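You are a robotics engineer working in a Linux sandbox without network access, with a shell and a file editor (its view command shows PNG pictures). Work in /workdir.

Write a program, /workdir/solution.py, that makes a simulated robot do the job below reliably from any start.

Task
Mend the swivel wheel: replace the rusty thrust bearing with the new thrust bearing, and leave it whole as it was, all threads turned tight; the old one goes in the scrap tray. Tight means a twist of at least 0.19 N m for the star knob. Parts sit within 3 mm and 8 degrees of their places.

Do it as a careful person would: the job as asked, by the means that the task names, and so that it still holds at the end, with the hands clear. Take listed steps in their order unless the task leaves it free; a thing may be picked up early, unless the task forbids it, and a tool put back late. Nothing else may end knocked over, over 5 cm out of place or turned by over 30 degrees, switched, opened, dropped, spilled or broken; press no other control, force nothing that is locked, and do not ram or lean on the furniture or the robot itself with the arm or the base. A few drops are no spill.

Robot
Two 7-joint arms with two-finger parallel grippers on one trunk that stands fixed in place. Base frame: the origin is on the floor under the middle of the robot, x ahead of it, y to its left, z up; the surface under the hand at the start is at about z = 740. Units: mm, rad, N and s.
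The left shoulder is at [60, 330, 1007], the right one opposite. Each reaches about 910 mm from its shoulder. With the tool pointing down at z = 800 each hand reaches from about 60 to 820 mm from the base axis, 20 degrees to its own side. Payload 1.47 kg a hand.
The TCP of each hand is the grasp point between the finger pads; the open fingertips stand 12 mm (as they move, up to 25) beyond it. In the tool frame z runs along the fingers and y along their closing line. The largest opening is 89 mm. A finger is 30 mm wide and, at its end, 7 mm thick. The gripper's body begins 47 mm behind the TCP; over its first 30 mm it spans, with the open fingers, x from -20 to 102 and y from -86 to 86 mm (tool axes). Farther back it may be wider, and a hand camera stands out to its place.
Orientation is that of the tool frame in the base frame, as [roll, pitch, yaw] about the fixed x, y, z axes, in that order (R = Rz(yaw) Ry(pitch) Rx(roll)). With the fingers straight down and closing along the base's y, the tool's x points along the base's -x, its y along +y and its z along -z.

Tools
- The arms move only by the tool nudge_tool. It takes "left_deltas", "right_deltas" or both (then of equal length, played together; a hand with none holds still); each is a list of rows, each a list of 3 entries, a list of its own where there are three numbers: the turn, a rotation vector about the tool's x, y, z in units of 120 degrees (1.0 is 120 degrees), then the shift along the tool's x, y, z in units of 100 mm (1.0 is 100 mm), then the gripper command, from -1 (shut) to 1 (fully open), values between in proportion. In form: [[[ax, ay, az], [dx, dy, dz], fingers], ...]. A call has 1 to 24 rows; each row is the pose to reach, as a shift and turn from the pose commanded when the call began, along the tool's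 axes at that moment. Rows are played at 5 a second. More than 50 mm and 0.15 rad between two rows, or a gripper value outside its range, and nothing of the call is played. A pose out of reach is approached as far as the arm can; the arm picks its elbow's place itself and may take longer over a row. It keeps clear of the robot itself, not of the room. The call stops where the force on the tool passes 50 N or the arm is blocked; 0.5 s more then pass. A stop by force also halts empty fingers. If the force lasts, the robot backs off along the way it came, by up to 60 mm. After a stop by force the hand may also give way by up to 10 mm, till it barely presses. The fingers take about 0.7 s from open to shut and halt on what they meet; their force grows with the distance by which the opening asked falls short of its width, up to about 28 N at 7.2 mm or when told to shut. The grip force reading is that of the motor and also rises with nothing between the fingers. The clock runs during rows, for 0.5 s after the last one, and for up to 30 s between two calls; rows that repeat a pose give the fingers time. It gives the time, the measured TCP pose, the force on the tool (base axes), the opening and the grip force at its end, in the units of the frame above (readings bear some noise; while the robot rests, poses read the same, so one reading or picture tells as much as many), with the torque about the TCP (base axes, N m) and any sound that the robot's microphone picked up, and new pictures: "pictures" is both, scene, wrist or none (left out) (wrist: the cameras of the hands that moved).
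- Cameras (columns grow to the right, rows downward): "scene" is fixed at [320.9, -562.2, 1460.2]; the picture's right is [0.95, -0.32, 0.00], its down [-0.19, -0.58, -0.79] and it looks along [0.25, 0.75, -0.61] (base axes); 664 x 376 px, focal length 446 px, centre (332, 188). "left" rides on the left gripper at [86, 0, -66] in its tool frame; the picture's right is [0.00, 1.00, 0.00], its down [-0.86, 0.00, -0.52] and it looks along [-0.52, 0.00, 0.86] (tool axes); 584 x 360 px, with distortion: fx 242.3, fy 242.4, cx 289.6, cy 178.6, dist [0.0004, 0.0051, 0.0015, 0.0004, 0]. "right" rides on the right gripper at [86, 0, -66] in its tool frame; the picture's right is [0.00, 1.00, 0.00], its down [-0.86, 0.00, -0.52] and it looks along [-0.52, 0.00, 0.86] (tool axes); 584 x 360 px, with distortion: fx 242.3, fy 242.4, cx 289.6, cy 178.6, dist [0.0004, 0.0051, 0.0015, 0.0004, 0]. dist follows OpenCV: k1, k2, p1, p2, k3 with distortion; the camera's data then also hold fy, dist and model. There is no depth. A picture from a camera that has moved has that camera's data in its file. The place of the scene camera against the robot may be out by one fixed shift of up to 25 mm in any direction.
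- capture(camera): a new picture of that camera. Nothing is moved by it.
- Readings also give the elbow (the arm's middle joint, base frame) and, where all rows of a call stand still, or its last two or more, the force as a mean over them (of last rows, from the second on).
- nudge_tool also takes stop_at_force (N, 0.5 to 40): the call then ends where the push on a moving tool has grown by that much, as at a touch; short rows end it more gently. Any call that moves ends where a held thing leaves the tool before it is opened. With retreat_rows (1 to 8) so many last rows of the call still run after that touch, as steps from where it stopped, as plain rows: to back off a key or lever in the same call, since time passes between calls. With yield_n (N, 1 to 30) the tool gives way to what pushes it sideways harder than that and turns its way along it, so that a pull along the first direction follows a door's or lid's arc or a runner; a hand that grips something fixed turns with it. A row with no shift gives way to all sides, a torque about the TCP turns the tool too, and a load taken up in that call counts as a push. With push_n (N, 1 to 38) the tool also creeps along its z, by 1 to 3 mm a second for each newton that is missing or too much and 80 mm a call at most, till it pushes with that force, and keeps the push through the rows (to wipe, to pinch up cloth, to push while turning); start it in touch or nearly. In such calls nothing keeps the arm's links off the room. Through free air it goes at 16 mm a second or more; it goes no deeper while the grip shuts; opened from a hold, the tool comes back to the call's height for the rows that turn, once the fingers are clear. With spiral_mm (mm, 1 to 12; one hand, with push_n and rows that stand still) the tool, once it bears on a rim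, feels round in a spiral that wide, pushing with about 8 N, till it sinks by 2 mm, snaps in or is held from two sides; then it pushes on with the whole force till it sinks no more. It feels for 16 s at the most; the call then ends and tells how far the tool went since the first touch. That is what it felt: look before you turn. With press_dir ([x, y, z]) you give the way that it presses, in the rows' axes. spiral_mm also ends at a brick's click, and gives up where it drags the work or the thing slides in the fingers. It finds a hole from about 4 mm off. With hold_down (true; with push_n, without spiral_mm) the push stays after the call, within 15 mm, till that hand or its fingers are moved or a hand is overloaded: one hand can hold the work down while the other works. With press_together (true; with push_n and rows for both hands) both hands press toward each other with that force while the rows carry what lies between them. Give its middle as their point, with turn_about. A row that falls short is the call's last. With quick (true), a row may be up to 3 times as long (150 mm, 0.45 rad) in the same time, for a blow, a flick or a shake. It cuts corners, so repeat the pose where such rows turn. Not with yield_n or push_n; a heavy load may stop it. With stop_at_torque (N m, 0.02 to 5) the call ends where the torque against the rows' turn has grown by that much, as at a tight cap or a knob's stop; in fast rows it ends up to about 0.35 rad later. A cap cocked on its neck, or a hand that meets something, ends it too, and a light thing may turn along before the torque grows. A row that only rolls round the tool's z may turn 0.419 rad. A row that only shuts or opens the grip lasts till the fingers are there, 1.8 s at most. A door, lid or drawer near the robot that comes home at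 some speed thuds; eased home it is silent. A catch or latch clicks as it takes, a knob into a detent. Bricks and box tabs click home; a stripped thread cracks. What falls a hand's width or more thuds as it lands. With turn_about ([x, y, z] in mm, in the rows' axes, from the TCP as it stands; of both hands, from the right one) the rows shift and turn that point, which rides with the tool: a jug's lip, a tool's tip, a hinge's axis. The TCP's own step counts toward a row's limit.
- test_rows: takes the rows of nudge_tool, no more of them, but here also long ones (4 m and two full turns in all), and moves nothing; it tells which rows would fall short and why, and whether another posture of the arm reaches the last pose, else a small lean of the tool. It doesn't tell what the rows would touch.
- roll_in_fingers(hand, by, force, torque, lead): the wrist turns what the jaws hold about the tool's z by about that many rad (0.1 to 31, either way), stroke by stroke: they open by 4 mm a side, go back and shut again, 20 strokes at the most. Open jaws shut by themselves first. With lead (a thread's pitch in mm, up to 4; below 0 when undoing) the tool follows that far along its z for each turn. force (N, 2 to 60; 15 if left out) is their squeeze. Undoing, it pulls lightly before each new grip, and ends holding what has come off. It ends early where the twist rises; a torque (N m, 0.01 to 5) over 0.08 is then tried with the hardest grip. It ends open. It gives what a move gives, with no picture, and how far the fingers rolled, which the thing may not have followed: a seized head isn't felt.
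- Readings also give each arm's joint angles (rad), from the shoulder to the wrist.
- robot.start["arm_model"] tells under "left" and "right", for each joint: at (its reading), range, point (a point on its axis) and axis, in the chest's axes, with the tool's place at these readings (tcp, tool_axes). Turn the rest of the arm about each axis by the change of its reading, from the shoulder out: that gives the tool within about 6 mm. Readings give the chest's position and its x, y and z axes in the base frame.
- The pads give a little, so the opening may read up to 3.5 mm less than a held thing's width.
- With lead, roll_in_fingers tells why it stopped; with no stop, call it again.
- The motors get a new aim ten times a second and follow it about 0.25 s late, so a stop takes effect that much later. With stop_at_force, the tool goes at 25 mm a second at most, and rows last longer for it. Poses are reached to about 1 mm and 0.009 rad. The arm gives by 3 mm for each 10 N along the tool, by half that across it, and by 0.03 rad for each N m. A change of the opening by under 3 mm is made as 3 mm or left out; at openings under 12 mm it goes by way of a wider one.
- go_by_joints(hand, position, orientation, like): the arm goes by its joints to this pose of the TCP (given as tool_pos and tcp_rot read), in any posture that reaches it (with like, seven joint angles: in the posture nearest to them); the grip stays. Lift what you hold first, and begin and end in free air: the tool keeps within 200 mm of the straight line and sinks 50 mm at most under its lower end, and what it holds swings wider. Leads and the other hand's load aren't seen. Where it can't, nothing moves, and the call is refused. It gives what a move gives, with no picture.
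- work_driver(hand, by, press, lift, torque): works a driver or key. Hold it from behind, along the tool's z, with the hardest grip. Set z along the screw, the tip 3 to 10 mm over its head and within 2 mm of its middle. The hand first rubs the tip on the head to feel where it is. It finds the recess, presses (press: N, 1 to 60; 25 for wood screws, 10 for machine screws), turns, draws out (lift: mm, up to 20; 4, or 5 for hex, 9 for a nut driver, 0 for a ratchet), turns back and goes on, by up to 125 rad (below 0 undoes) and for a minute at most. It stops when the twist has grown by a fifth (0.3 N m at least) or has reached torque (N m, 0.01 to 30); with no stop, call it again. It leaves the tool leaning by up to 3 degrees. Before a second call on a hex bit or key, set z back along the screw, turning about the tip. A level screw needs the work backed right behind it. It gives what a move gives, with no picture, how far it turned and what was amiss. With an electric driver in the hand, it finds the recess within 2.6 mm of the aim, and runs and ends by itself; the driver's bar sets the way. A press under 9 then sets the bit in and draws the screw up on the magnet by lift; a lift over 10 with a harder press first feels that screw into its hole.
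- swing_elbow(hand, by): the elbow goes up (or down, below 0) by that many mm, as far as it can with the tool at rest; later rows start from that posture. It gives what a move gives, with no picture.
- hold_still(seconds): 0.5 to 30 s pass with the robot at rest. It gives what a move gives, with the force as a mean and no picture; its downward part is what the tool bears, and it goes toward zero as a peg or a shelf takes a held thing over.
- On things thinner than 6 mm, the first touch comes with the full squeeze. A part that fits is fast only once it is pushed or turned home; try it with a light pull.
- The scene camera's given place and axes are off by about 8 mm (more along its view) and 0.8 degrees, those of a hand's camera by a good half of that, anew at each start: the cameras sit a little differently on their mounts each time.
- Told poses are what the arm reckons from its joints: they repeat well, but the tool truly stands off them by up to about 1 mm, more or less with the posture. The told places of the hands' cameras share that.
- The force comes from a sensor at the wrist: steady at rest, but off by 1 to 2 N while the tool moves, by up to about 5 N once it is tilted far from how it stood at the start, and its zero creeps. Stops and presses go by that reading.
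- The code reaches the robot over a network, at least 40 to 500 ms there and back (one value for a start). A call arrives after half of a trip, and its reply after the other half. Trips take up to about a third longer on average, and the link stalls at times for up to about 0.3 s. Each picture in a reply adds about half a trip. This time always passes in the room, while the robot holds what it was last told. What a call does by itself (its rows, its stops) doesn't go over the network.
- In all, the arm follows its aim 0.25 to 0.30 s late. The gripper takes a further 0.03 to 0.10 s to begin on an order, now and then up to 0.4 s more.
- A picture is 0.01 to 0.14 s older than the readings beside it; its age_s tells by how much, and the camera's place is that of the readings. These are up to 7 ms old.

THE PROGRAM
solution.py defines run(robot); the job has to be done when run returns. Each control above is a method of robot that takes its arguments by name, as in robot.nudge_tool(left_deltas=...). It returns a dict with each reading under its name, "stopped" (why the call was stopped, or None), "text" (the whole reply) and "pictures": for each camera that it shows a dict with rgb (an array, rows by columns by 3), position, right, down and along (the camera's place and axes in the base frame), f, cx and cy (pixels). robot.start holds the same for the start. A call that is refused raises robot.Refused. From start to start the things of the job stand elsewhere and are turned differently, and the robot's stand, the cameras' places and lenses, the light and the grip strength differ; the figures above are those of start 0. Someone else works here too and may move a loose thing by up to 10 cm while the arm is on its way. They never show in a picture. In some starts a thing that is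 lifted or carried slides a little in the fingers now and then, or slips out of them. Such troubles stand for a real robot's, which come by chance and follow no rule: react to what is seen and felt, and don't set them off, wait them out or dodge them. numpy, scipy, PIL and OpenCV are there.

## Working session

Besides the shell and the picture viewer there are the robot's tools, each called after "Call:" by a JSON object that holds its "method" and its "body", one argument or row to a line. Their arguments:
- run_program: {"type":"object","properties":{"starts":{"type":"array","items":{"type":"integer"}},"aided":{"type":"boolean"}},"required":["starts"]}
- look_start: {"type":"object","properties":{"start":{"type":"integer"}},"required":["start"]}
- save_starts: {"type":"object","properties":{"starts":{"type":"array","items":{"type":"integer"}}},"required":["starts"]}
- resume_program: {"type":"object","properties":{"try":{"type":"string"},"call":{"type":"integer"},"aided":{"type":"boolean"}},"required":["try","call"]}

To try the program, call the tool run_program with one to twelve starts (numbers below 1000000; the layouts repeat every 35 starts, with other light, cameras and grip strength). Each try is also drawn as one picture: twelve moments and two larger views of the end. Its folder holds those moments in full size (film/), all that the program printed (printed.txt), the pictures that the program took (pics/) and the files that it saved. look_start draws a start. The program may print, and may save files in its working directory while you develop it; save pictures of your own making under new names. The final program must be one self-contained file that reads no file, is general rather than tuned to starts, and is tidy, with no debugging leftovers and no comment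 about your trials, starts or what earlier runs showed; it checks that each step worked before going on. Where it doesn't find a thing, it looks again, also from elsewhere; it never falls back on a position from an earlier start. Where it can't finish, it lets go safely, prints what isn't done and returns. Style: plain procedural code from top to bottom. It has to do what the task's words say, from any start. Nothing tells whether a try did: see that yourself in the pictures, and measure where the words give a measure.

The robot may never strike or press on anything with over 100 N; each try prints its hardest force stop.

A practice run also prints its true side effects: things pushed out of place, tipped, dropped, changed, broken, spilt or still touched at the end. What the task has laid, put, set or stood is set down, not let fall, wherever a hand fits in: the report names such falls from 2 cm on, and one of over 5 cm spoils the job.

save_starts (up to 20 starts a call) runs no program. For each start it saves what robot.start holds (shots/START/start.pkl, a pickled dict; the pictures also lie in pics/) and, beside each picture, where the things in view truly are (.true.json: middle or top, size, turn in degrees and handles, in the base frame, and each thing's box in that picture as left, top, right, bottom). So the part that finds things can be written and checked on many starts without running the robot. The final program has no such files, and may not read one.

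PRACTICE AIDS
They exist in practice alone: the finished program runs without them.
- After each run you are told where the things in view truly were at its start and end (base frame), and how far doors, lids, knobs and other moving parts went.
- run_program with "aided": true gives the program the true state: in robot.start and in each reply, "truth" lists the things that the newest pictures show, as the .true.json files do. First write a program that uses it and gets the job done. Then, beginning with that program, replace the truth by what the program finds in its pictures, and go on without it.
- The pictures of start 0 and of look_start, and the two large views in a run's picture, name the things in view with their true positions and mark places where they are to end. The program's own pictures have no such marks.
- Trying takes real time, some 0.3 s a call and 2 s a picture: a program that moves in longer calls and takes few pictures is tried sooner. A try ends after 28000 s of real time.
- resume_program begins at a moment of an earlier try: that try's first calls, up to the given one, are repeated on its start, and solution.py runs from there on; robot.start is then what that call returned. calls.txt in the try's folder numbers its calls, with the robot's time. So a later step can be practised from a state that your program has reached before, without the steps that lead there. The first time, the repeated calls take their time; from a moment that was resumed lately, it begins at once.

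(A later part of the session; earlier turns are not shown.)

```bash
cd /workdir && sed -n 760,1080p main.py
```

```text
    middle = placed(model["middle"], hold)
    turned = [hold[0] @ spin for spin in (spins(model) if name == "knob" else [UNTURNED])]
    aside, tipped, fits = np.arange(-8, 8.1), np.arange(-0.9, 0.91, 0.1), [(0.25, hold)]
    for doubt, tilts, sideways, give, tip in ((0, [0], [0], 0.2, 0.002), (0.2, [0], aside, 2, 0.002), (0.28, tipped, aside, 2, 0.1)):
        poses = [centred(model, turn([0, 1, 0], tilt) @ way, middle) for tilt in tilts for way in turned]
        freedom = [give, 0.5, 3, 0.003, tip, 0.2 if name == "knob" else 0.01]
        pose, share = seek([view], model, poses, lattice(sideways, [0], np.arange(-14, 8.1 if knocked else 2.1)), freedom)
        fits.append((share - doubt * (0.3 if knocked else 1), pose))
    job["hold"] = chained(inverse(level), max(fits, key=lambda entry: entry[0])[1])


def centred(model, rotation, middle):
    """The pose in the tool frame of a thing that the fingers have shut on."""
    across = model["corners"] @ rotation[1]
    origin = middle - rotation @ model["middle"]
    origin[1] = -(across.min() + across.max()) / 2
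    return rotation, origin


def on_stem(name):
    offset = job["places"][name][1] - job["stack"][1]
    return np.linalg.norm(offset[:2]) < 7 and -5 < offset[2] < STEM_TOP + 5


def colour_share(view, model, pose):
    """How much of a thing's patch in the picture has its colour."""
    patch = view["free"] - masked(view, model["hulls"], pose)["free"]
    return (view["colours"][model["colour"]] * patch).sum() / max(patch.sum(), 1)


def note(name, pose):
    job["places"][name] = pose
    job["traces"][name] = placed(THINGS[name]["middle"], pose)


def accept(views, name, pose, share, least):
    """Note a thing's pose if its colour is there, and at least so much of its outline.

    Bare steel on the table may mirror what stands by it: there a clear outline does alone.
    """
    colour = np.mean([colour_share(view, THINGS[name], pose) for view in views])
    mirrors = THINGS[name]["colour"] == "grey" and pose[1][2] < job["stack"][1][2] - 20
    if not (share > least and colour > 0.22 and share + colour > least + 0.5 or mirrors and share > least + 0.18):
        return False
    note(name, pose)
    return True


def see_on_stem(view, name):
    """Find a part on the stem: on its seat, unless it fits clearly better higher up or with the stem swayed."""
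    model, (rotation, origin) = THINGS[name], job["stack"]
    if name != "knob":
        view = masked(view, [np.maximum(STEM_HULL, [-99, -99, SEATS[name] + model["corners"][:, 2].max()])], job["stack"])
    poses = [(spin @ rotation, origin + SEATS[name] * UP) for spin in spins(model)]
    aside, higher, fits = np.arange(-4, 4.1), np.arange(0, STEM_TOP - SEATS[name] + 1), []
    for doubt, sway, heights, give in ((0, [0], [0], 0.3), (0.12, aside, [0], 0.3), (0.15, [0], higher, 1.2)):
        pose, share = seek([view], model, poses, lattice(sway, sway, heights), [0.8, 0.8, give, 0.01, 0.01, 0.15])
        fits.append((share - doubt, pose, share))
    return accept([view], name, *max(fits, key=lambda entry: entry[0])[1:], 0.4)


def see_unmoved(view, name):
    """Find a loose thing about where it was last, and lying the same way; if it hasn't moved, its outline will do."""
    model, rotation, middle = THINGS[name], job["places"][name][0], job["traces"][name]
    down = min((rotation @ unit(np.array(rest, float)) for rest in model["rests"]), key=lambda way: way[2])
    if down[2] < -0.98:
        rotation = turn_onto(down, -UP) @ rotation
    levels = levels_at(name, middle)
    view = uncluttered(view, name, levels[0])
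    pose, share = seek([view], model, [resting(model, rotation, middle, level) for level in levels], NEARBY, LYING)
    if share > 0.55 and np.linalg.norm(placed(model["middle"], pose) - middle) < 8:
        note(name, pose)
        return True
    return accept([view], name, pose, share, 0.42)


def see_loose(views, name, spot):
    """Find a thing that lies any way near a spot; with two views it may also be propped against something."""
    model, levels = THINGS[name], levels_at(name, spot)
    views = [uncluttered(view, name, levels[0]) for view in views]
    poses = [resting(model, spin @ turn_onto(np.array(down, float), -UP), spot, level)
             for down in model["rests"] for spin in spins(model, down[2] in (-1, 1)) for level in levels]
    pose, share = seek(views, model, poses, NEARBY, LYING)
    if len(views) == 1:
        return accept(views, name, pose, share, 0.28)
    propped = seek(views, model, poses, NEARBY + 3 * UP, PROPPED) if share < 0.6 else (pose, share)
    return accept(views, name, *(propped if propped[1] > share + 0.12 else (pose, share)), 0.42)


def examine(name, spot):
    """Go near a spot and, if the thing seems to lie there, make sure from a second side."""
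    nearest, trace = 280 if name == "tray" else 180, job["traces"].get(name)
    view = look_at(spot, nearest)
    if not view:
        return False
    spot = next((seen for seen in sightings(view, name) if np.linalg.norm(seen - spot) < 50), spot)
    if not see_loose([view], name, spot):
        return False
    second = look_at(job["traces"][name], nearest, unlike=view)
    if see_loose([view, second or view], name, job["traces"][name]):
        return True
    del job["places"][name]
    job["traces"][name] = trace
    return False


def surveys(name, attempt):
    """Views of the table from one side after another; till a thing was first seen, those of the start."""
    if job["traces"].get(name) is None:
        yield from job["first views"]
    for offset in ((-160, 0), (0, 160), (0, -160), (100, 0), (-200, 250), (-200, -250), (120, 250), (120, -250)):
        view = look_at(placed(np.array([*offset, TABLE]), job["stack"]), 330 - 60 * attempt)
        if view:
            yield view
    picture = job["robot"].capture(camera="scene")["pictures"]["scene"]
    yield make_view(picture, told_camera(picture))


def search(view, name):
    return view is not None and any(examine(name, spot) for spot in sightings(view, name)[:2])


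def search_stem(name):
    view = look_at(job["stack"][1] + (SEATS[name] + 25) * UP)
    return view is not None and see_on_stem(view, name)


def find(name):
    """Look for a thing where it was last, on the stem and the fork, and then all round."""
    job["places"].pop(name, None)
    trace, origin = job["traces"].get(name), job["stack"][1]
    for attempt in range(3):
        if trace is not None:
            is_part, near_stem = name in SEATS, np.linalg.norm((trace - origin)[:2]) < 60
            below = np.r_[trace[:2], origin[2] + TABLE + 15]
            if is_part and near_stem and search_stem(name):
                return
            if search(look_at(below, 230 if is_part else 330), name) or not near_stem and examine(name, below):
                return
            if is_part and (examine(name, placed(np.array([0, -37, 6.0]), job["stack"])) or search_stem(name)):
                return
        if any(search(view, name) for view in surveys(name, attempt)):
            return
    raise Stuck(f"the {name} isn't to be seen")


def guess_stack(views):
    """The likeliest place for a dark knob over a blue tube over a rusty ring."""
    places = lattice(np.arange(250, 900, 5), np.arange(-500, 500, 5), [ROUGH_TABLE_HEIGHT - TABLE])
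    votes = np.zeros(len(places))
    for view in views:
        facing = unit((view["camera"][1] - places) * [1, 1, 0])
        seen = [sample(blur(view["colours"][colour] * view["free"], 1.5),
                       project(view, places + radius * facing + height * UP).reshape(-1, 200, 2)).ravel()
                for colour, radius, height in (("dark", 0, 88), ("blue", 15, 26), ("rust", 19, 8))]
        votes += np.prod(np.array(seen) + 0.15, axis=0)
    return places[votes.argmax()]


def measure_stack(guess):
    """Fit the knob from three sides for the stem's place, and the bracket for the way it faces."""
    knob, line = THINGS["knob"], bearing_from_shoulder(job["hand"], guess)
    side = SIDES[job["hand"]]
    move(np.r_[guess + [-45 * np.cos(line), -45 * np.sin(line), 160], line + 0.5 * side, 0])
    shifts = lattice(*[np.arange(-24, 24.1, 3)] * 2, np.arange(-24, 24.1, 8))
    freedom = [5, 5, 5, 0.003, 0.003, 0.2]
    pose, share = seek([look()], knob, [(spin, guess + SEATS["knob"] * UP) for spin in spins(knob)], shifts, freedom)
    if share < 0.4:
        return False
    views = []
    for angle in (0.5, 0.5 + np.pi / 2, 0.5 + np.pi):
        move(np.r_[pose[1] + 58 * UP, line + angle * side, 0])
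        views.append(look())
        pose, share = fit([(view, knob) for view in views], pose, freedom)
    origin = pose[1] - SEATS["knob"] * UP
    views = [masked(masked(view, knob["hulls"], pose), THINGS["collar"]["hulls"], (UNTURNED, origin + SEATS["collar"] * UP))
             for view in views]
    bracket, seat = THINGS["bracket"], origin + SEATS["bracket"] * UP
    spin = max(spins(bracket), key=lambda spin: sum(likeness(view, bracket, (spin, seat), np.zeros((1, 3)))[0] for view in views))
    (rotation, _), bracket_share = fit([(view, bracket) for view in views], (spin, seat), [1, 1, 1, 0.003, 0.003, 0.2])
    if share < 0.45 or bracket_share < 0.3:
        return False
    job["stack"] = turn(UP, heading(rotation[:, 0])), origin
    for name in ("rusty bearing", "bracket", "collar", "knob"):
        note(name, pose if name == "knob" else (job["stack"][0], origin + SEATS[name] * UP))
    return True


def find_stack():
    pictures = job["robot"].start["pictures"]
    job["first views"] = [make_view(pictures[camera], told_camera(pictures[camera])) for camera in sorted(pictures)]
    views = list(job["first views"])
    for x, y in ((330, 60), (420, 250), (420, -80)):
        guess = guess_stack(views)
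        job["main"] = min(SIDES, key=lambda hand: np.linalg.norm(guess - job["shoulders"][hand]) + 10 * SIDES[hand])
        if not job["mounts"]:
            job["hand"] = next(hand for hand in SIDES if hand != job["main"])
        use(job["main"])
        if measure_stack(guess):
            return
        move(np.array([x, SIDES[job["hand"]] * y, 1120, 0.3 * SIDES[job["hand"]], 0]))
        views.append(look())
    raise Mishap("the swivel wheel isn't to be seen")


# ---------------------------------------------------------------- planning


def grip_lines(name):
    """The directions along which the fingers can shut on a thing, each with the points that they meet."""
    model, pose = THINGS[name], job["places"][name]
    corners = placed(model["corners"], pose)
    if name == "bracket":
        lines = [(pose[0][:, 1], corners), (pose[0][:, 0], placed(model["hulls"][0], pose))]
    elif abs(pose[0][2, 2]) < 0.95:
        lines = [(unit(np.cross(UP, pose[0][:, 2])), corners)]
    else:
        angles = heading(pose[0][:, 0]) + np.arange(5) * 2 * np.pi / 5 if name == "knob" else YAWS[:12]
        lines = [(turn(UP, angle)[:, 0], corners) for angle in angles]
    return [(sign * line, body) for line, body in lines for sign in (1, -1) if abs(line[2]) < 0.35]


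def upright_lean(hold):
    """The lean of the hand at which its load stands upright."""
    return np.arctan2(-hold[0][0, 2], -hold[0][2, 2])


def plan_pick(name, goal, margin=6):
    """The best grip on a thing: hand, stance, opening, width, and the thing's pose in the tool frame."""
    model, pose = THINGS[name], job["places"][name]
    heights, wide = height_map(margin), height_map(16, skip=name)
    floor = placed(model["corners"], pose)[:, 2].min()
    lift_off = job["stack"][1][2] + STEM_TOP + 11 - floor if on_stem(name) else 45
    best = {}
    for number, (line, body) in enumerate(grip_lines(name)):
        across = unit(line * [1, 1, 0])
        width, yaw = np.ptp(body @ across), heading(across) - np.pi / 2
        middle = placed(model["middle"] * ([1, 0, 1] if len(body) < len(model["corners"]) else 1), pose)
        middle += across * ((body @ across).min() + width / 2 - middle @ across)
        straighten = turn_onto(line, across)
        gripped = straighten @ pose[0], middle + straighten @ (pose[1] - middle)
        opening = min(89, width + 6 + 2 * margin)
        points, reach = cloud(gripper_hulls(opening)), tip_reach(width)
        for lean, ahead in lattice(LEANS, np.arange(-12, 13, 2), [0])[:, :2]:
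            if margin > 2 and ahead and lean * ahead <= 0:
                continue
            axes = pose_of([0, 0, 0, yaw, lean])[0]
            tip = middle - 9 * UP + ahead * np.cross(across, UP)
            hand_points = placed(points, (axes, tip - reach * axes[:, 2]))
            lift = max(0, 2 + rise(heights, hand_points), 2 + floor - tip[2] + 15 * abs(np.sin(lean)))
            stance = np.r_[tip - reach * axes[:, 2] + lift * UP, yaw, lean]
            sideways, _, depth = (tip + lift * UP - middle) @ axes
            bite = min(depth, 14 - abs(sideways), 7)
            if bite < 1.2:
                continue
            hold = chained(inverse(pose_of(stance)), gripped)
            left_over = abs(upright_lean(hold) - np.clip(upright_lean(hold), min(LEANS), max(LEANS)))
            cost = -3 * bite + 5 * abs(lean) + 0.1 * abs(ahead) + 40 * left_over + 4 * (width < 35 and name == "bracket")
            cost += 3 * (rise(wide, hand_points + lift * UP) > 0)
            for hand in [job["main"]] if on_stem(name) else SIDES:
                total = cost + strain(hand, stance) + strain(hand, stance + RAISE * lift_off) + effort(hand, stance)
                key = hand, lean, number if name == "bracket" else 0
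                if total < best.get(key, (np.inf,))[0]:
                    best[key] = total, hand, stance, opening, width, hold
    options = [option[1:] for option in sorted(best.values(), key=lambda option: option[0])]
    if not options and margin > 2:
        return plan_pick(name, goal, 2)
    if not options:
        raise Mishap(f"there is no room to take the {name}")
    return next((option for option in options if goal == "table" or plan_put(option[0], name, *option[3:], goal)), options[0])


def free_spots(hand):
    """Places on the table with room all round, which both hands reach."""
    table = job["stack"][1][2] + TABLE
    spots = lattice(np.arange(300, 700, 10), np.arange(-220, 221, 20), [table])
    spots = spots[height_map(70)[cells(spots)] < table + 1]
    for taken in job["taken spots"]:
        spots = spots[np.linalg.norm(spots - taken, axis=1) > 70]
    spans = np.max([np.linalg.norm((spots - shoulder)[:, :2], axis=1) for shoulder in job["shoulders"].values()], axis=0)
    cost = np.linalg.norm(spots - job["stack"][1], axis=1) + 3 * np.maximum(0, spans - 680)
    return spots[np.argsort(cost)[:4]]


def plan_put(hand, name, width, hold, goal):
    """Where a load goes down: the spot, the stance at which it lands, the lowest one, and the one above."""
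    model, upright = THINGS[name], upright_lean(hold)
    lean, yaws, tilts = np.clip(upright, min(LEANS) - 0.1, max(LEANS) + 0.1), YAWS, (0, 0.15, -0.15, 0.3, -0.3)
    if goal != "table" and abs(lean - upright) > 0.01:
        return None
    if goal == "stem":
        if hand != job["main"] or (name == "knob" and abs(upright) > 0.12):
            return None
        spots, tilts = [job["stack"][1] + (STEM_TOP - 1 if name == "knob" else SEATS[name]) * UP], [0]
        if name == "knob":
            yaws = [bearing_from_shoulder(hand, spots[0]) - 0.8]
        if name == "bracket":
            yaws = [heading(job["stack"][0][:, 0]) - heading((pose_of([0, 0, 0, 0, lean])[0] @ hold[0])[:, 0])]
    else:
        spots = [job["places"]["tray"][1] + 4 * UP] if goal == "tray" else free_spots(hand)
    heights, wide = height_map(6, skip=name), height_map(16, skip=name)
    points, load = cloud(gripper_hulls(width + 14)), placed(cloud(model["hulls"]), hold)
    anchor = hold[1] if goal == "stem" else placed(model["middle"], hold)
    options = []
    for (rank, yaw, tilt) in lattice(range(len(spots)), yaws, tilts):
        spot, axes = spots[int(rank)], pose_of([0, 0, 0, yaw, lean + tilt])[0]
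        landing = np.r_[spot - axes @ anchor, yaw, lean + tilt]
        landing[2] = spot[2] - (placed(model["corners"], hold) @ axes[2]).min()
        hand_points = placed(points, pose_of(landing))
        hand_lift = rise(heights, hand_points) + 1 + tip_reach(width) - tip_reach(width + 14)
        hover = landing + RAISE * max(14 if goal == "stem" else 45, 11 + rise(heights, placed(load, pose_of(landing))))
        cost = strain(hand, landing) + strain(hand, hover) + effort(hand, landing) + 2 * rank + 40 * abs(tilt)
        cost += max(0, hand_lift) + 3 * (rise(wide, hand_points) > max(0, hand_lift))
        if hand_lift < 16 and cost < np.inf:
            options.append((cost, spot, landing, landing + RAISE * max(-6, hand_lift), hover))
    return min(options, key=lambda option: option[0])[1:] if options else None


# ---------------------------------------------------------------- the work
```

```bash
cd /workdir && sed -n 1080,1360p main.py; cat dbg.py; cat inj.py; cat sm.sh; cat mk.sh
```

```text
def take_hold(name, hold):
    job["held"], job["hold"] = name, hold
    job["openings"][job["hand"]] = 0
    del job["places"][name]


def let_go():
    name, job["held"] = job["held"], None
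    if name:
        note(name, chained(tool_pose(), job["hold"]))
    set_opening(min(89, max(44, float(reading("grip_width")) + 14)))


def confirm(name):
    """See the thing from where the hand is, or else go and find it."""
    view = look()
    if not (see_on_stem if on_stem(name) else see_unmoved)(view, name):
        find(name)


def pick(name, goal):
    for _ in range(6):
        hand, stance, opening, width, hold = plan_pick(name, goal)
        use(hand)
        job["openings"][hand] = opening
        travel(stance + 45 * RAISE)
        confirm(name)
        if reached(name, goal):
            return
        hand, stance, opening, width, hold = plan_pick(name, goal)
        if hand == job["hand"] and is_near(stance + 45 * RAISE):
            break
    else:
        raise Mishap(f"the {name} doesn't stay in one place")
    job["openings"][hand] = opening
    move(stance + 40 * RAISE)
    if move(stance, step=4, touch=7):
        raise Mishap(f"the fingers met something on the way to the {name}")
    hold = chained(inverse(tool_pose()), chained(pose_of(stance), hold))
    set_opening(0)
    if abs(reading("grip_width") - width) > 6 or reading("grip_width") < 19:
        raise Mishap(f"the fingers missed the {name}")
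    take_hold(name, hold)
    if not lift_clear():
        move(stance, step=3, touch=10)
        let_go()
        raise Mishap(f"the {name} sticks")
    look()


def reach_for_knob():
    """Bring the open fingers round the knob on the stem."""
    use(job["main"])
    job["openings"][job["hand"]] = 64
    start, height = present_stance(), job["places"]["knob"][1][2] + 35
    yaw = start[3] if is_near(np.r_[job["stack"][1][:2], start[2:]]) else bearing_from_shoulder(job["hand"], job["stack"][1]) + np.pi
    stance = np.r_[job["stack"][1][:2], height, yaw, 0]
    travel(stance + 24 * RAISE)
    if move(stance, step=4, touch=7):
        raise Mishap("the fingers met something on the way to the knob")


def roll_knob(direction, torque):
    """Turn the knob stroke by stroke till the wrist tells why it can go no further."""
    for _ in range(6):
        move(np.r_[job["stack"][1][:2], present_stance()[2:4], 0])
        stopped = order("roll_in_fingers", hand=job["hand"], by=31 * direction, force=25, torque=torque,
                        lead=THREAD_PITCH * direction)
        if stopped:
            return stopped
    return "it turns on and on"


def unscrew():
    reach_for_knob()
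    hold = chained(inverse(tool_pose()), job["places"]["knob"])
    stopped = roll_knob(-1, 0.8)
    if "come off" not in stopped:
        raise Mishap(f"the knob didn't come off: {stopped}")
    take_hold("knob", hold)
    if not lift_clear(10):
        let_go()
        raise Mishap("the knob is still on its thread")
    look()


def start_thread(unloaded):
    """Give the knob most of a turn under a light push, and tell by a light pull whether it has caught."""
    about = (job["hold"][1] * [1, 1, 0]).tolist()
    axis = tool_pose()[0].T @ -UP
    play([(axis * angle, (0, 0, 0)) for angle in np.linspace(0, 2.2, 18)[1:]], push_n=5, turn_about=about)
    play([(axis * angle, (0, 0, 0)) for angle in np.linspace(0, 2.2, 18)[1:]], push_n=5, turn_about=about)
    for _ in range(6):
        play([((0, 0, 0), (0, 0, -1.0))] * 3)
        if reading("contact_force")[2] < unloaded - 2.5:
            play([((0, 0, 0), (0, 0, 0.8))])
            return True
    return False


def slip_over_stem(name, landing, lowest):
    """Lead a ring or tube over the stem's tip and shoulder, feeling for the hole where it catches."""
    top = landing + RAISE * (STEM_TOP - SEATS[name])
    move(top + 8 * RAISE)
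    move(top + 3 * RAISE)
    if move(top - 9 * RAISE, step=1.5, touch=3) or move(top - 21 * RAISE, step=1.5, touch=10):
        stand_still(push_n=6, spiral_mm=4, press_dir=(-UP @ tool_pose()[0]).tolist())
        if present_stance()[2] < top[2] - 15:
            move(np.r_[top[:2], present_stance()[2], top[3:]], step=1, touch=8)
        else:
            lowest = np.r_[present_stance()[:2], lowest[2:]]
    if top[2] - 6 > present_stance()[2] > lowest[2]:
        move(lowest, step=2, touch=8)
    return present_stance()[2] < max(landing[2], lowest[2]) + 6


def lower(name, goal, landing, lowest, hover):
    """Take the load down from above its place, and tell whether it can be let go there."""
    if goal == "stem" and name != "knob":
        return slip_over_stem(name, landing, lowest)
    unloaded = reading("contact_force")[2]
    move(hover - 5 * RAISE)
    move(np.maximum(landing + 8 * RAISE, lowest), step=5, touch=4)
    touched = move(lowest, step=1.5, touch=3)
    landed = present_stance()[2] < max(landing[2], lowest[2]) + 6
    return landed and (goal != "stem" or touched and start_thread(unloaded))


def put(name, goal):
    """Set the load down at its goal or, where that can't be done from this grip, on the table."""
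    nudges = [(0, 0), (0, 0), (1.5, 1.5), (-1.5, -1.5)] if name == "knob" else [(0, 0), (0, 0)]
    for _ in range(14):
        width = float(reading("grip_width"))
        if goal != "table" and not (nudges and plan_put(job["hand"], name, width, job["hold"], goal)):
            goal = "table"
        plan = plan_put(job["hand"], name, width, job["hold"], goal)
        if not plan:
            break
        travel(plan[3])
        view = look()
        if goal == "tray" and not see_unmoved(view, "tray"):
            find("tray")
        plan = plan_put(job["hand"], name, width, job["hold"], goal)
        if not plan or not is_near(np.r_[plan[3][:2], present_stance()[2], plan[3][3:]]):
            continue
        spot, stances = plan[0], np.array(plan[1:])
        if goal == "stem":
            stances[:, :2] += nudges.pop(0)
        if lower(name, goal, *stances):
            job["fallen"] = False
            let_go()
            lift_clear(24 if name == "knob" and goal == "stem" else 45)
            if goal == "tray":
                confirm("tray")
            confirm(name)
            return
        if goal == "table":
            job["taken spots"].append(spot)
        if not lift_clear(5):
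            let_go()
            raise Mishap(f"the {name} sticks")
        look(knocked=True)
    raise Mishap(f"there is nowhere to put the {name}")


def reached(name, goal):
    if name not in job["places"]:
        return False
    rotation, origin = job["places"][name]
    height = origin[2] - job["stack"][1][2]
    if goal == "stem":
        askew = name == "bracket" and abs(wrap(heading(rotation[:, 0]) - heading(job["stack"][0][:, 0]))) > 0.08
        return on_stem(name) and not askew and (name == "knob" or height < SEATS[name] + 2.5)
    if in_tray(job["traces"][name]):
        return goal == "tray" and not job["fallen"]
    return goal == "table" and rotation[2, 2] > 0.97 and height < BOARD + 4


def back_off():
    """After a mishap: open an empty hand, and draw straight up."""
    try:
        if not job["held"]:
            let_go()
        lift_clear(20)
    except Mishap as mishap:
        print(mishap)


def transfer(name, goal):
    """Bring a part to the table, the tray or the stem, whatever befalls it on the way."""
    unsure = job["fallen"] = False
    for _ in range(14):
        try:
            if not job["held"]:
                if unsure or name not in job["places"]:
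                    find(name)
                if reached(name, goal):
                    return
                if name == "knob" and on_stem(name):
                    unscrew()
                else:
                    pick(name, goal)
            if job["held"]:
                put(name, goal)
            unsure = False
        except Mishap as mishap:
            print(f"Trying again: {mishap}.")
            back_off()
            unsure, job["fallen"] = True, isinstance(mishap, Slip)
    if not reached(name, goal):
        raise Stuck(f"the {name} couldn't be brought to the {goal}")


def feels_tight():
    """Grip the knob and twist on in small steps, till the wrist reads the torque that is wanted."""
    move(np.r_[job["stack"][1][:2], present_stance()[2], bearing_from_shoulder(job["hand"], job["stack"][1]) + np.pi, 0])
    unloaded = reading("wrist_torque")[2]
    set_opening(0)
    twist = 0.0
    for _ in range(12):
        play([((0, 0, 0.02), (0, 0, 0))] * 3)
        twist = reading("wrist_torque")[2] - unloaded
        if twist > TIGHT:
            break
    set_opening(64)
    return twist > TIGHT


def tighten():
    for _ in range(4):
        try:
            transfer("knob", "stem")
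            reach_for_knob()
            roll_knob(1, TIGHT)
            tight = feels_tight()
            lift_clear(24)
            confirm("knob")
            if tight and on_stem("knob") and job["places"]["knob"][1][2] < job["stack"][1][2] + SEATS["knob"] + 2.5:
                return
        except Mishap as mishap:
            print(f"Trying again: {mishap}.")
            back_off()
    raise Stuck("the knob isn't tight on its seat")


def withdraw():
    """Set down whatever is still held, and take the hand out of the way."""
    try:
        if job["held"]:
            travel(np.r_[free_spots(job["hand"])[0] + 90 * UP, present_stance()[3:]])
            move(present_stance() - 90 * RAISE, step=2, touch=4)
            let_go()
            lift_clear()
        if job["stack"]:
            travel(rest_stance(job["hand"]))
    except Mishap as mishap:
        print(f"The hand isn't clear: {mishap}.")


def run(robot):
    start = robot.start
    chest = np.array(start["chest axes"]).T, np.array(start["chest position"])
    job.clear()
    job.update({"robot": robot, "now": start, "hand": "left", "held": None, "fallen": False, "stack": None,
                "places": {}, "traces": {}, "mounts": {}, "taken spots": [], "missed stances": [], "openings": {hand: 89 for hand in SIDES},
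                "shoulders": {hand: placed(np.array(start["arm_model"][hand]["point"][0]), chest) for hand in SIDES}})
    steps = [("knob", "table"), ("collar", "table"), ("bracket", "table"), ("rusty bearing", "tray"),
             ("new bearing", "stem"), ("bracket", "stem"), ("collar", "stem"), ("knob", "stem")]
    try:
        find_stack()
        find("tray")
        find("new bearing")
        while steps:
            transfer(*steps[0])
            steps.pop(0)
        tighten()
        print("The new bearing is in, the knob is tight, and the rusty bearing is in the tray.")
    except (Mishap, Stuck) as trouble:
        print(f"Stopped: {trouble}. Not done:", *(f"{name} to the {goal}," for name, goal in steps), "tightening the knob.")
    withdraw()


# ======== debug tail
import pickle as _pk, copy as _cp, time as _tm, traceback as _tb
np.set_printoptions(precision=1, suppress=True, linewidth=220)
_D = {"n": 0, "truth": {}, "rec": [], "f": None, "depth": 0, "pic": None}
_NAMES = {"rusty bearing": "rusty thrust bearing", "new bearing": "new thrust bearing", "collar": "height collar",
          "bracket": "swivel bracket", "knob": "star knob", "tray": "scrap tray"}


def _log(*a):
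    if _D["f"]:
        print(f"{_D['n']:3d} {job['now']['time']:6.1f}", "  " * _D["depth"] + " ".join(str(x) for x in a), file=_D["f"], flush=True)


def _st(s):
    return f"[{s[0]:.1f} {s[1]:.1f} {s[2]:.1f} y{np.degrees(s[3]):.0f} l{s[4]:.2f}]"


def _centre(name, pose):
    c = placed(THINGS[name]["corners"], pose)
    return (c.min(0) + c.max(0)) / 2


def _err(name, pose):
    t = _D["truth"].get(_NAMES[name])
    tilt = np.degrees(np.arccos(np.clip(pose[0][2, 2], -1, 1)))
    s = f"at {_centre(name, pose)} tilt {tilt:.0f}"
    return s + (f" ERR {_centre(name, pose) - t['centre']} ttilt {t.get('tilt')}" if t else "")


class _Proxy:
    def __init__(self, robot):
        self._r, self.start, self.Refused = robot, robot.start, robot.Refused

    def __getattr__(self, control):
        def call(**k):
            try:
                r = getattr(self._r, control)(**k)
            except self._r.Refused as e:
                _log("REFUSED", control, e)
                raise
            _D["n"] += 1
            if r.get("truth"):
                _D["truth"] = {t["name"]: t for t in r["truth"]}
            if r.get("pictures"):
                _D["pic"] = (_D["n"], list(r["pictures"])[0])
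            if "time" in r:
                job["now"] = r
                o = {a: b for a, b in k.items() if not a.endswith("deltas")}
                n = len(k.get("left_deltas") or k.get("right_deltas") or [])
                _log(".", job["hand"][0], "" if control == "nudge_tool" else control, n, o or "", _st(present_stance()), "w", reading("grip_width"),
                     "F", reading("contact_force"), "q", reading("joint angles")[:6], f"Tz {reading('wrist_torque')[2]:.2f}", ("STOP " + r["stopped"]) if r["stopped"] else "",
                     ("SOUND " + str(r["sound"])) if r.get("sound") else "")
                extra = [l for l in r["text"].split("\n") if not l.startswith(("left_", "right_", "chest", "time"))]
                if any(w in r["text"] for w in ("thud", "click", "crack", "short")) or control == "roll_in_fingers":
                    _log("  TEXT", " | ".join(extra)[:400])
            return r
        return call


def _state():
    s = {k: _cp.deepcopy(v) for k, v in job.items() if k not in ("robot", "now") and not k.startswith("first")}
    s["now"] = {k: v for k, v in job["now"].items() if k not in ("pictures", "text", "arm_model")}
    return s


def _wrap(fname, before=None, after=None, record=False):
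    inner = globals()[fname]

    def outer(*a, **k):
        if record:
            _D["rec"].append({"f": fname, "args": [x for x in a if isinstance(x, (str, bool, np.ndarray))], "nviews": len(a[0]) if isinstance(a[0], list) else 0, "job": _state(), "pic": _D["pic"], "truth": _D["truth"]})
        if before:
            _log(fname, before(*a, **k))
        _D["depth"] += bool(before)
        t0 = _tm.process_time()
        try:
            r = inner(*a, **k)
        except (Mishap, Stuck) as e:
            _log("!!", fname, e)
            raise
        finally:
            _D["depth"] -= bool(before)
        if after:
            _log("=", fname, after(r, *a, **k), f"({_tm.process_time() - t0:.1f}s)")
        return r
    globals()[fname] = outer


def _colour(view, name, pose):
    return colour_share(view, THINGS[name], pose)


_seek = seek


def seek(*a, **k):
    r = _seek(*a, **k)
    _D.setdefault("shares", []).append(round(r[1], 2))
    return r


def _shares():
    return _D.pop("shares", [])


_wrap("accept", after=lambda r, v, n, p, s, l: f"{n} {r} x{len(v)} share {s:.2f} col {np.mean([_colour(w, n, p) for w in v]):.2f} {'' if r else _err(n, p)}")
_wrap("note", after=lambda r, n, p: f"{n} {_err(n, p)} {_shares()[-4:]}")
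_wrap("measure_hold", record=True, after=lambda r, v, k: f"{job['held']} {_shares()} mid {placed(THINGS[job['held']]['middle'], job['hold'])} up {upright_lean(job['hold']):.2f} "
      + _err(job["held"], chained(tool_pose(), job["hold"])))
_wrap("see_loose", record=True)
_wrap("see_unmoved", record=True)
_wrap("see_on_stem", record=True)
_wrap("calibrate", before=lambda: job["hand"], after=lambda r: job["mounts"][job["hand"]][1])
_wrap("measure_stack", before=lambda g: g, after=lambda r, g: (r, _shares(), job["stack"] and (job["stack"][1], round(np.degrees(heading(job["stack"][0][:, 0])), 1), _err("knob", job["places"]["knob"]))))
_wrap("plan_pick", after=lambda r, n, g, *m: f"{n} {r[0]} {_st(r[1])} w {r[3]:.1f} {m}")
for _f in ("find", "transfer", "pick", "put"):
    _wrap(_f, before=lambda *a: a)
for _f in ("unscrew", "tighten", "withdraw", "back_off", "let_go"):
    _wrap(_f, before=lambda *a: "")
for _f in ("start_thread", "feels_tight"):
    _wrap(_f, before=lambda *a: "", after=lambda r, *a: r)
_run = run


def run(robot):
    _D.update(n=0, rec=[], f=open("log.txt", "w"), depth=0, truth={t["name"]: t for t in robot.start.get("truth") or []})
    try:
        _run(_Proxy(robot))
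    except Exception:
        _log(_tb.format_exc())
        raise
    finally:
        _pk.dump(_D["rec"], open("rec.pkl", "wb"))
        _D["f"].close()


# ======== drop injection (practice only)
import random as _rnd
_P = 0.08
_getattr = _Proxy.__getattr__


def _inject(self, control):
    inner = _getattr(self, control)

    def call(**k):
        key = job["hand"] + "_deltas"
        rows = k.get(key)
        if control == "nudge_tool" and job["held"] and "push_n" not in k and np.abs(rows[-1][1]).max() > 0.15 and _D["drops"] < 2 and _D["rng"].random() < _P:
            _D["drops"] += 1
            cut = _D["rng"].randrange(len(rows))
            wide = float(np.clip((reading("grip_width") + 7) / 44.5 - 1, -1, 1))
            rows = rows[:cut] + [[r[0], r[1], wide] for r in (rows[cut:] + [rows[-1]] * 3)[:3]]
            _log("INJECTED DROP", job["held"], cut)
            inner(**{key: rows[:24]})
            r = dict(inner(**{key: [[[0, 0, 0], [0, 0, 0], -1]]}))
            r["stopped"] = "the held thing left"
            return r
        return inner(**k)
    return call


_Proxy.__getattr__ = _inject
_run0 = run


def run(robot):
    _D.update(drops=0, rng=_rnd.Random(int(robot.start["pictures"]["scene"]["rgb"].sum())))
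    _run0(robot)
# summary of a run's log: bash sm.sh RUNDIR
grep -v ' \. ' $1/log.txt | grep -v 'let_go\|plan_pick [a-z ]* \(left\|right\)\|fingers rolled' | sed -E 's/ +/ /g; s/\([0-9.]+s\)//; s/np.float64//; s/measure_hold/H/; s/accept/A/; s/ bearing//; s/at \[[^]]*\] //' | cut -c1-${2:-150}
cd /workdir && cat main.py dbg.py > solution.py && python3 -c "import solution" && echo built
```

```bash
cd /workdir && cp main.py main_v6.py && cat main.py dbg.py inj.py > solution.py && python3 -c "import solution" && echo built
```

```text
built
```

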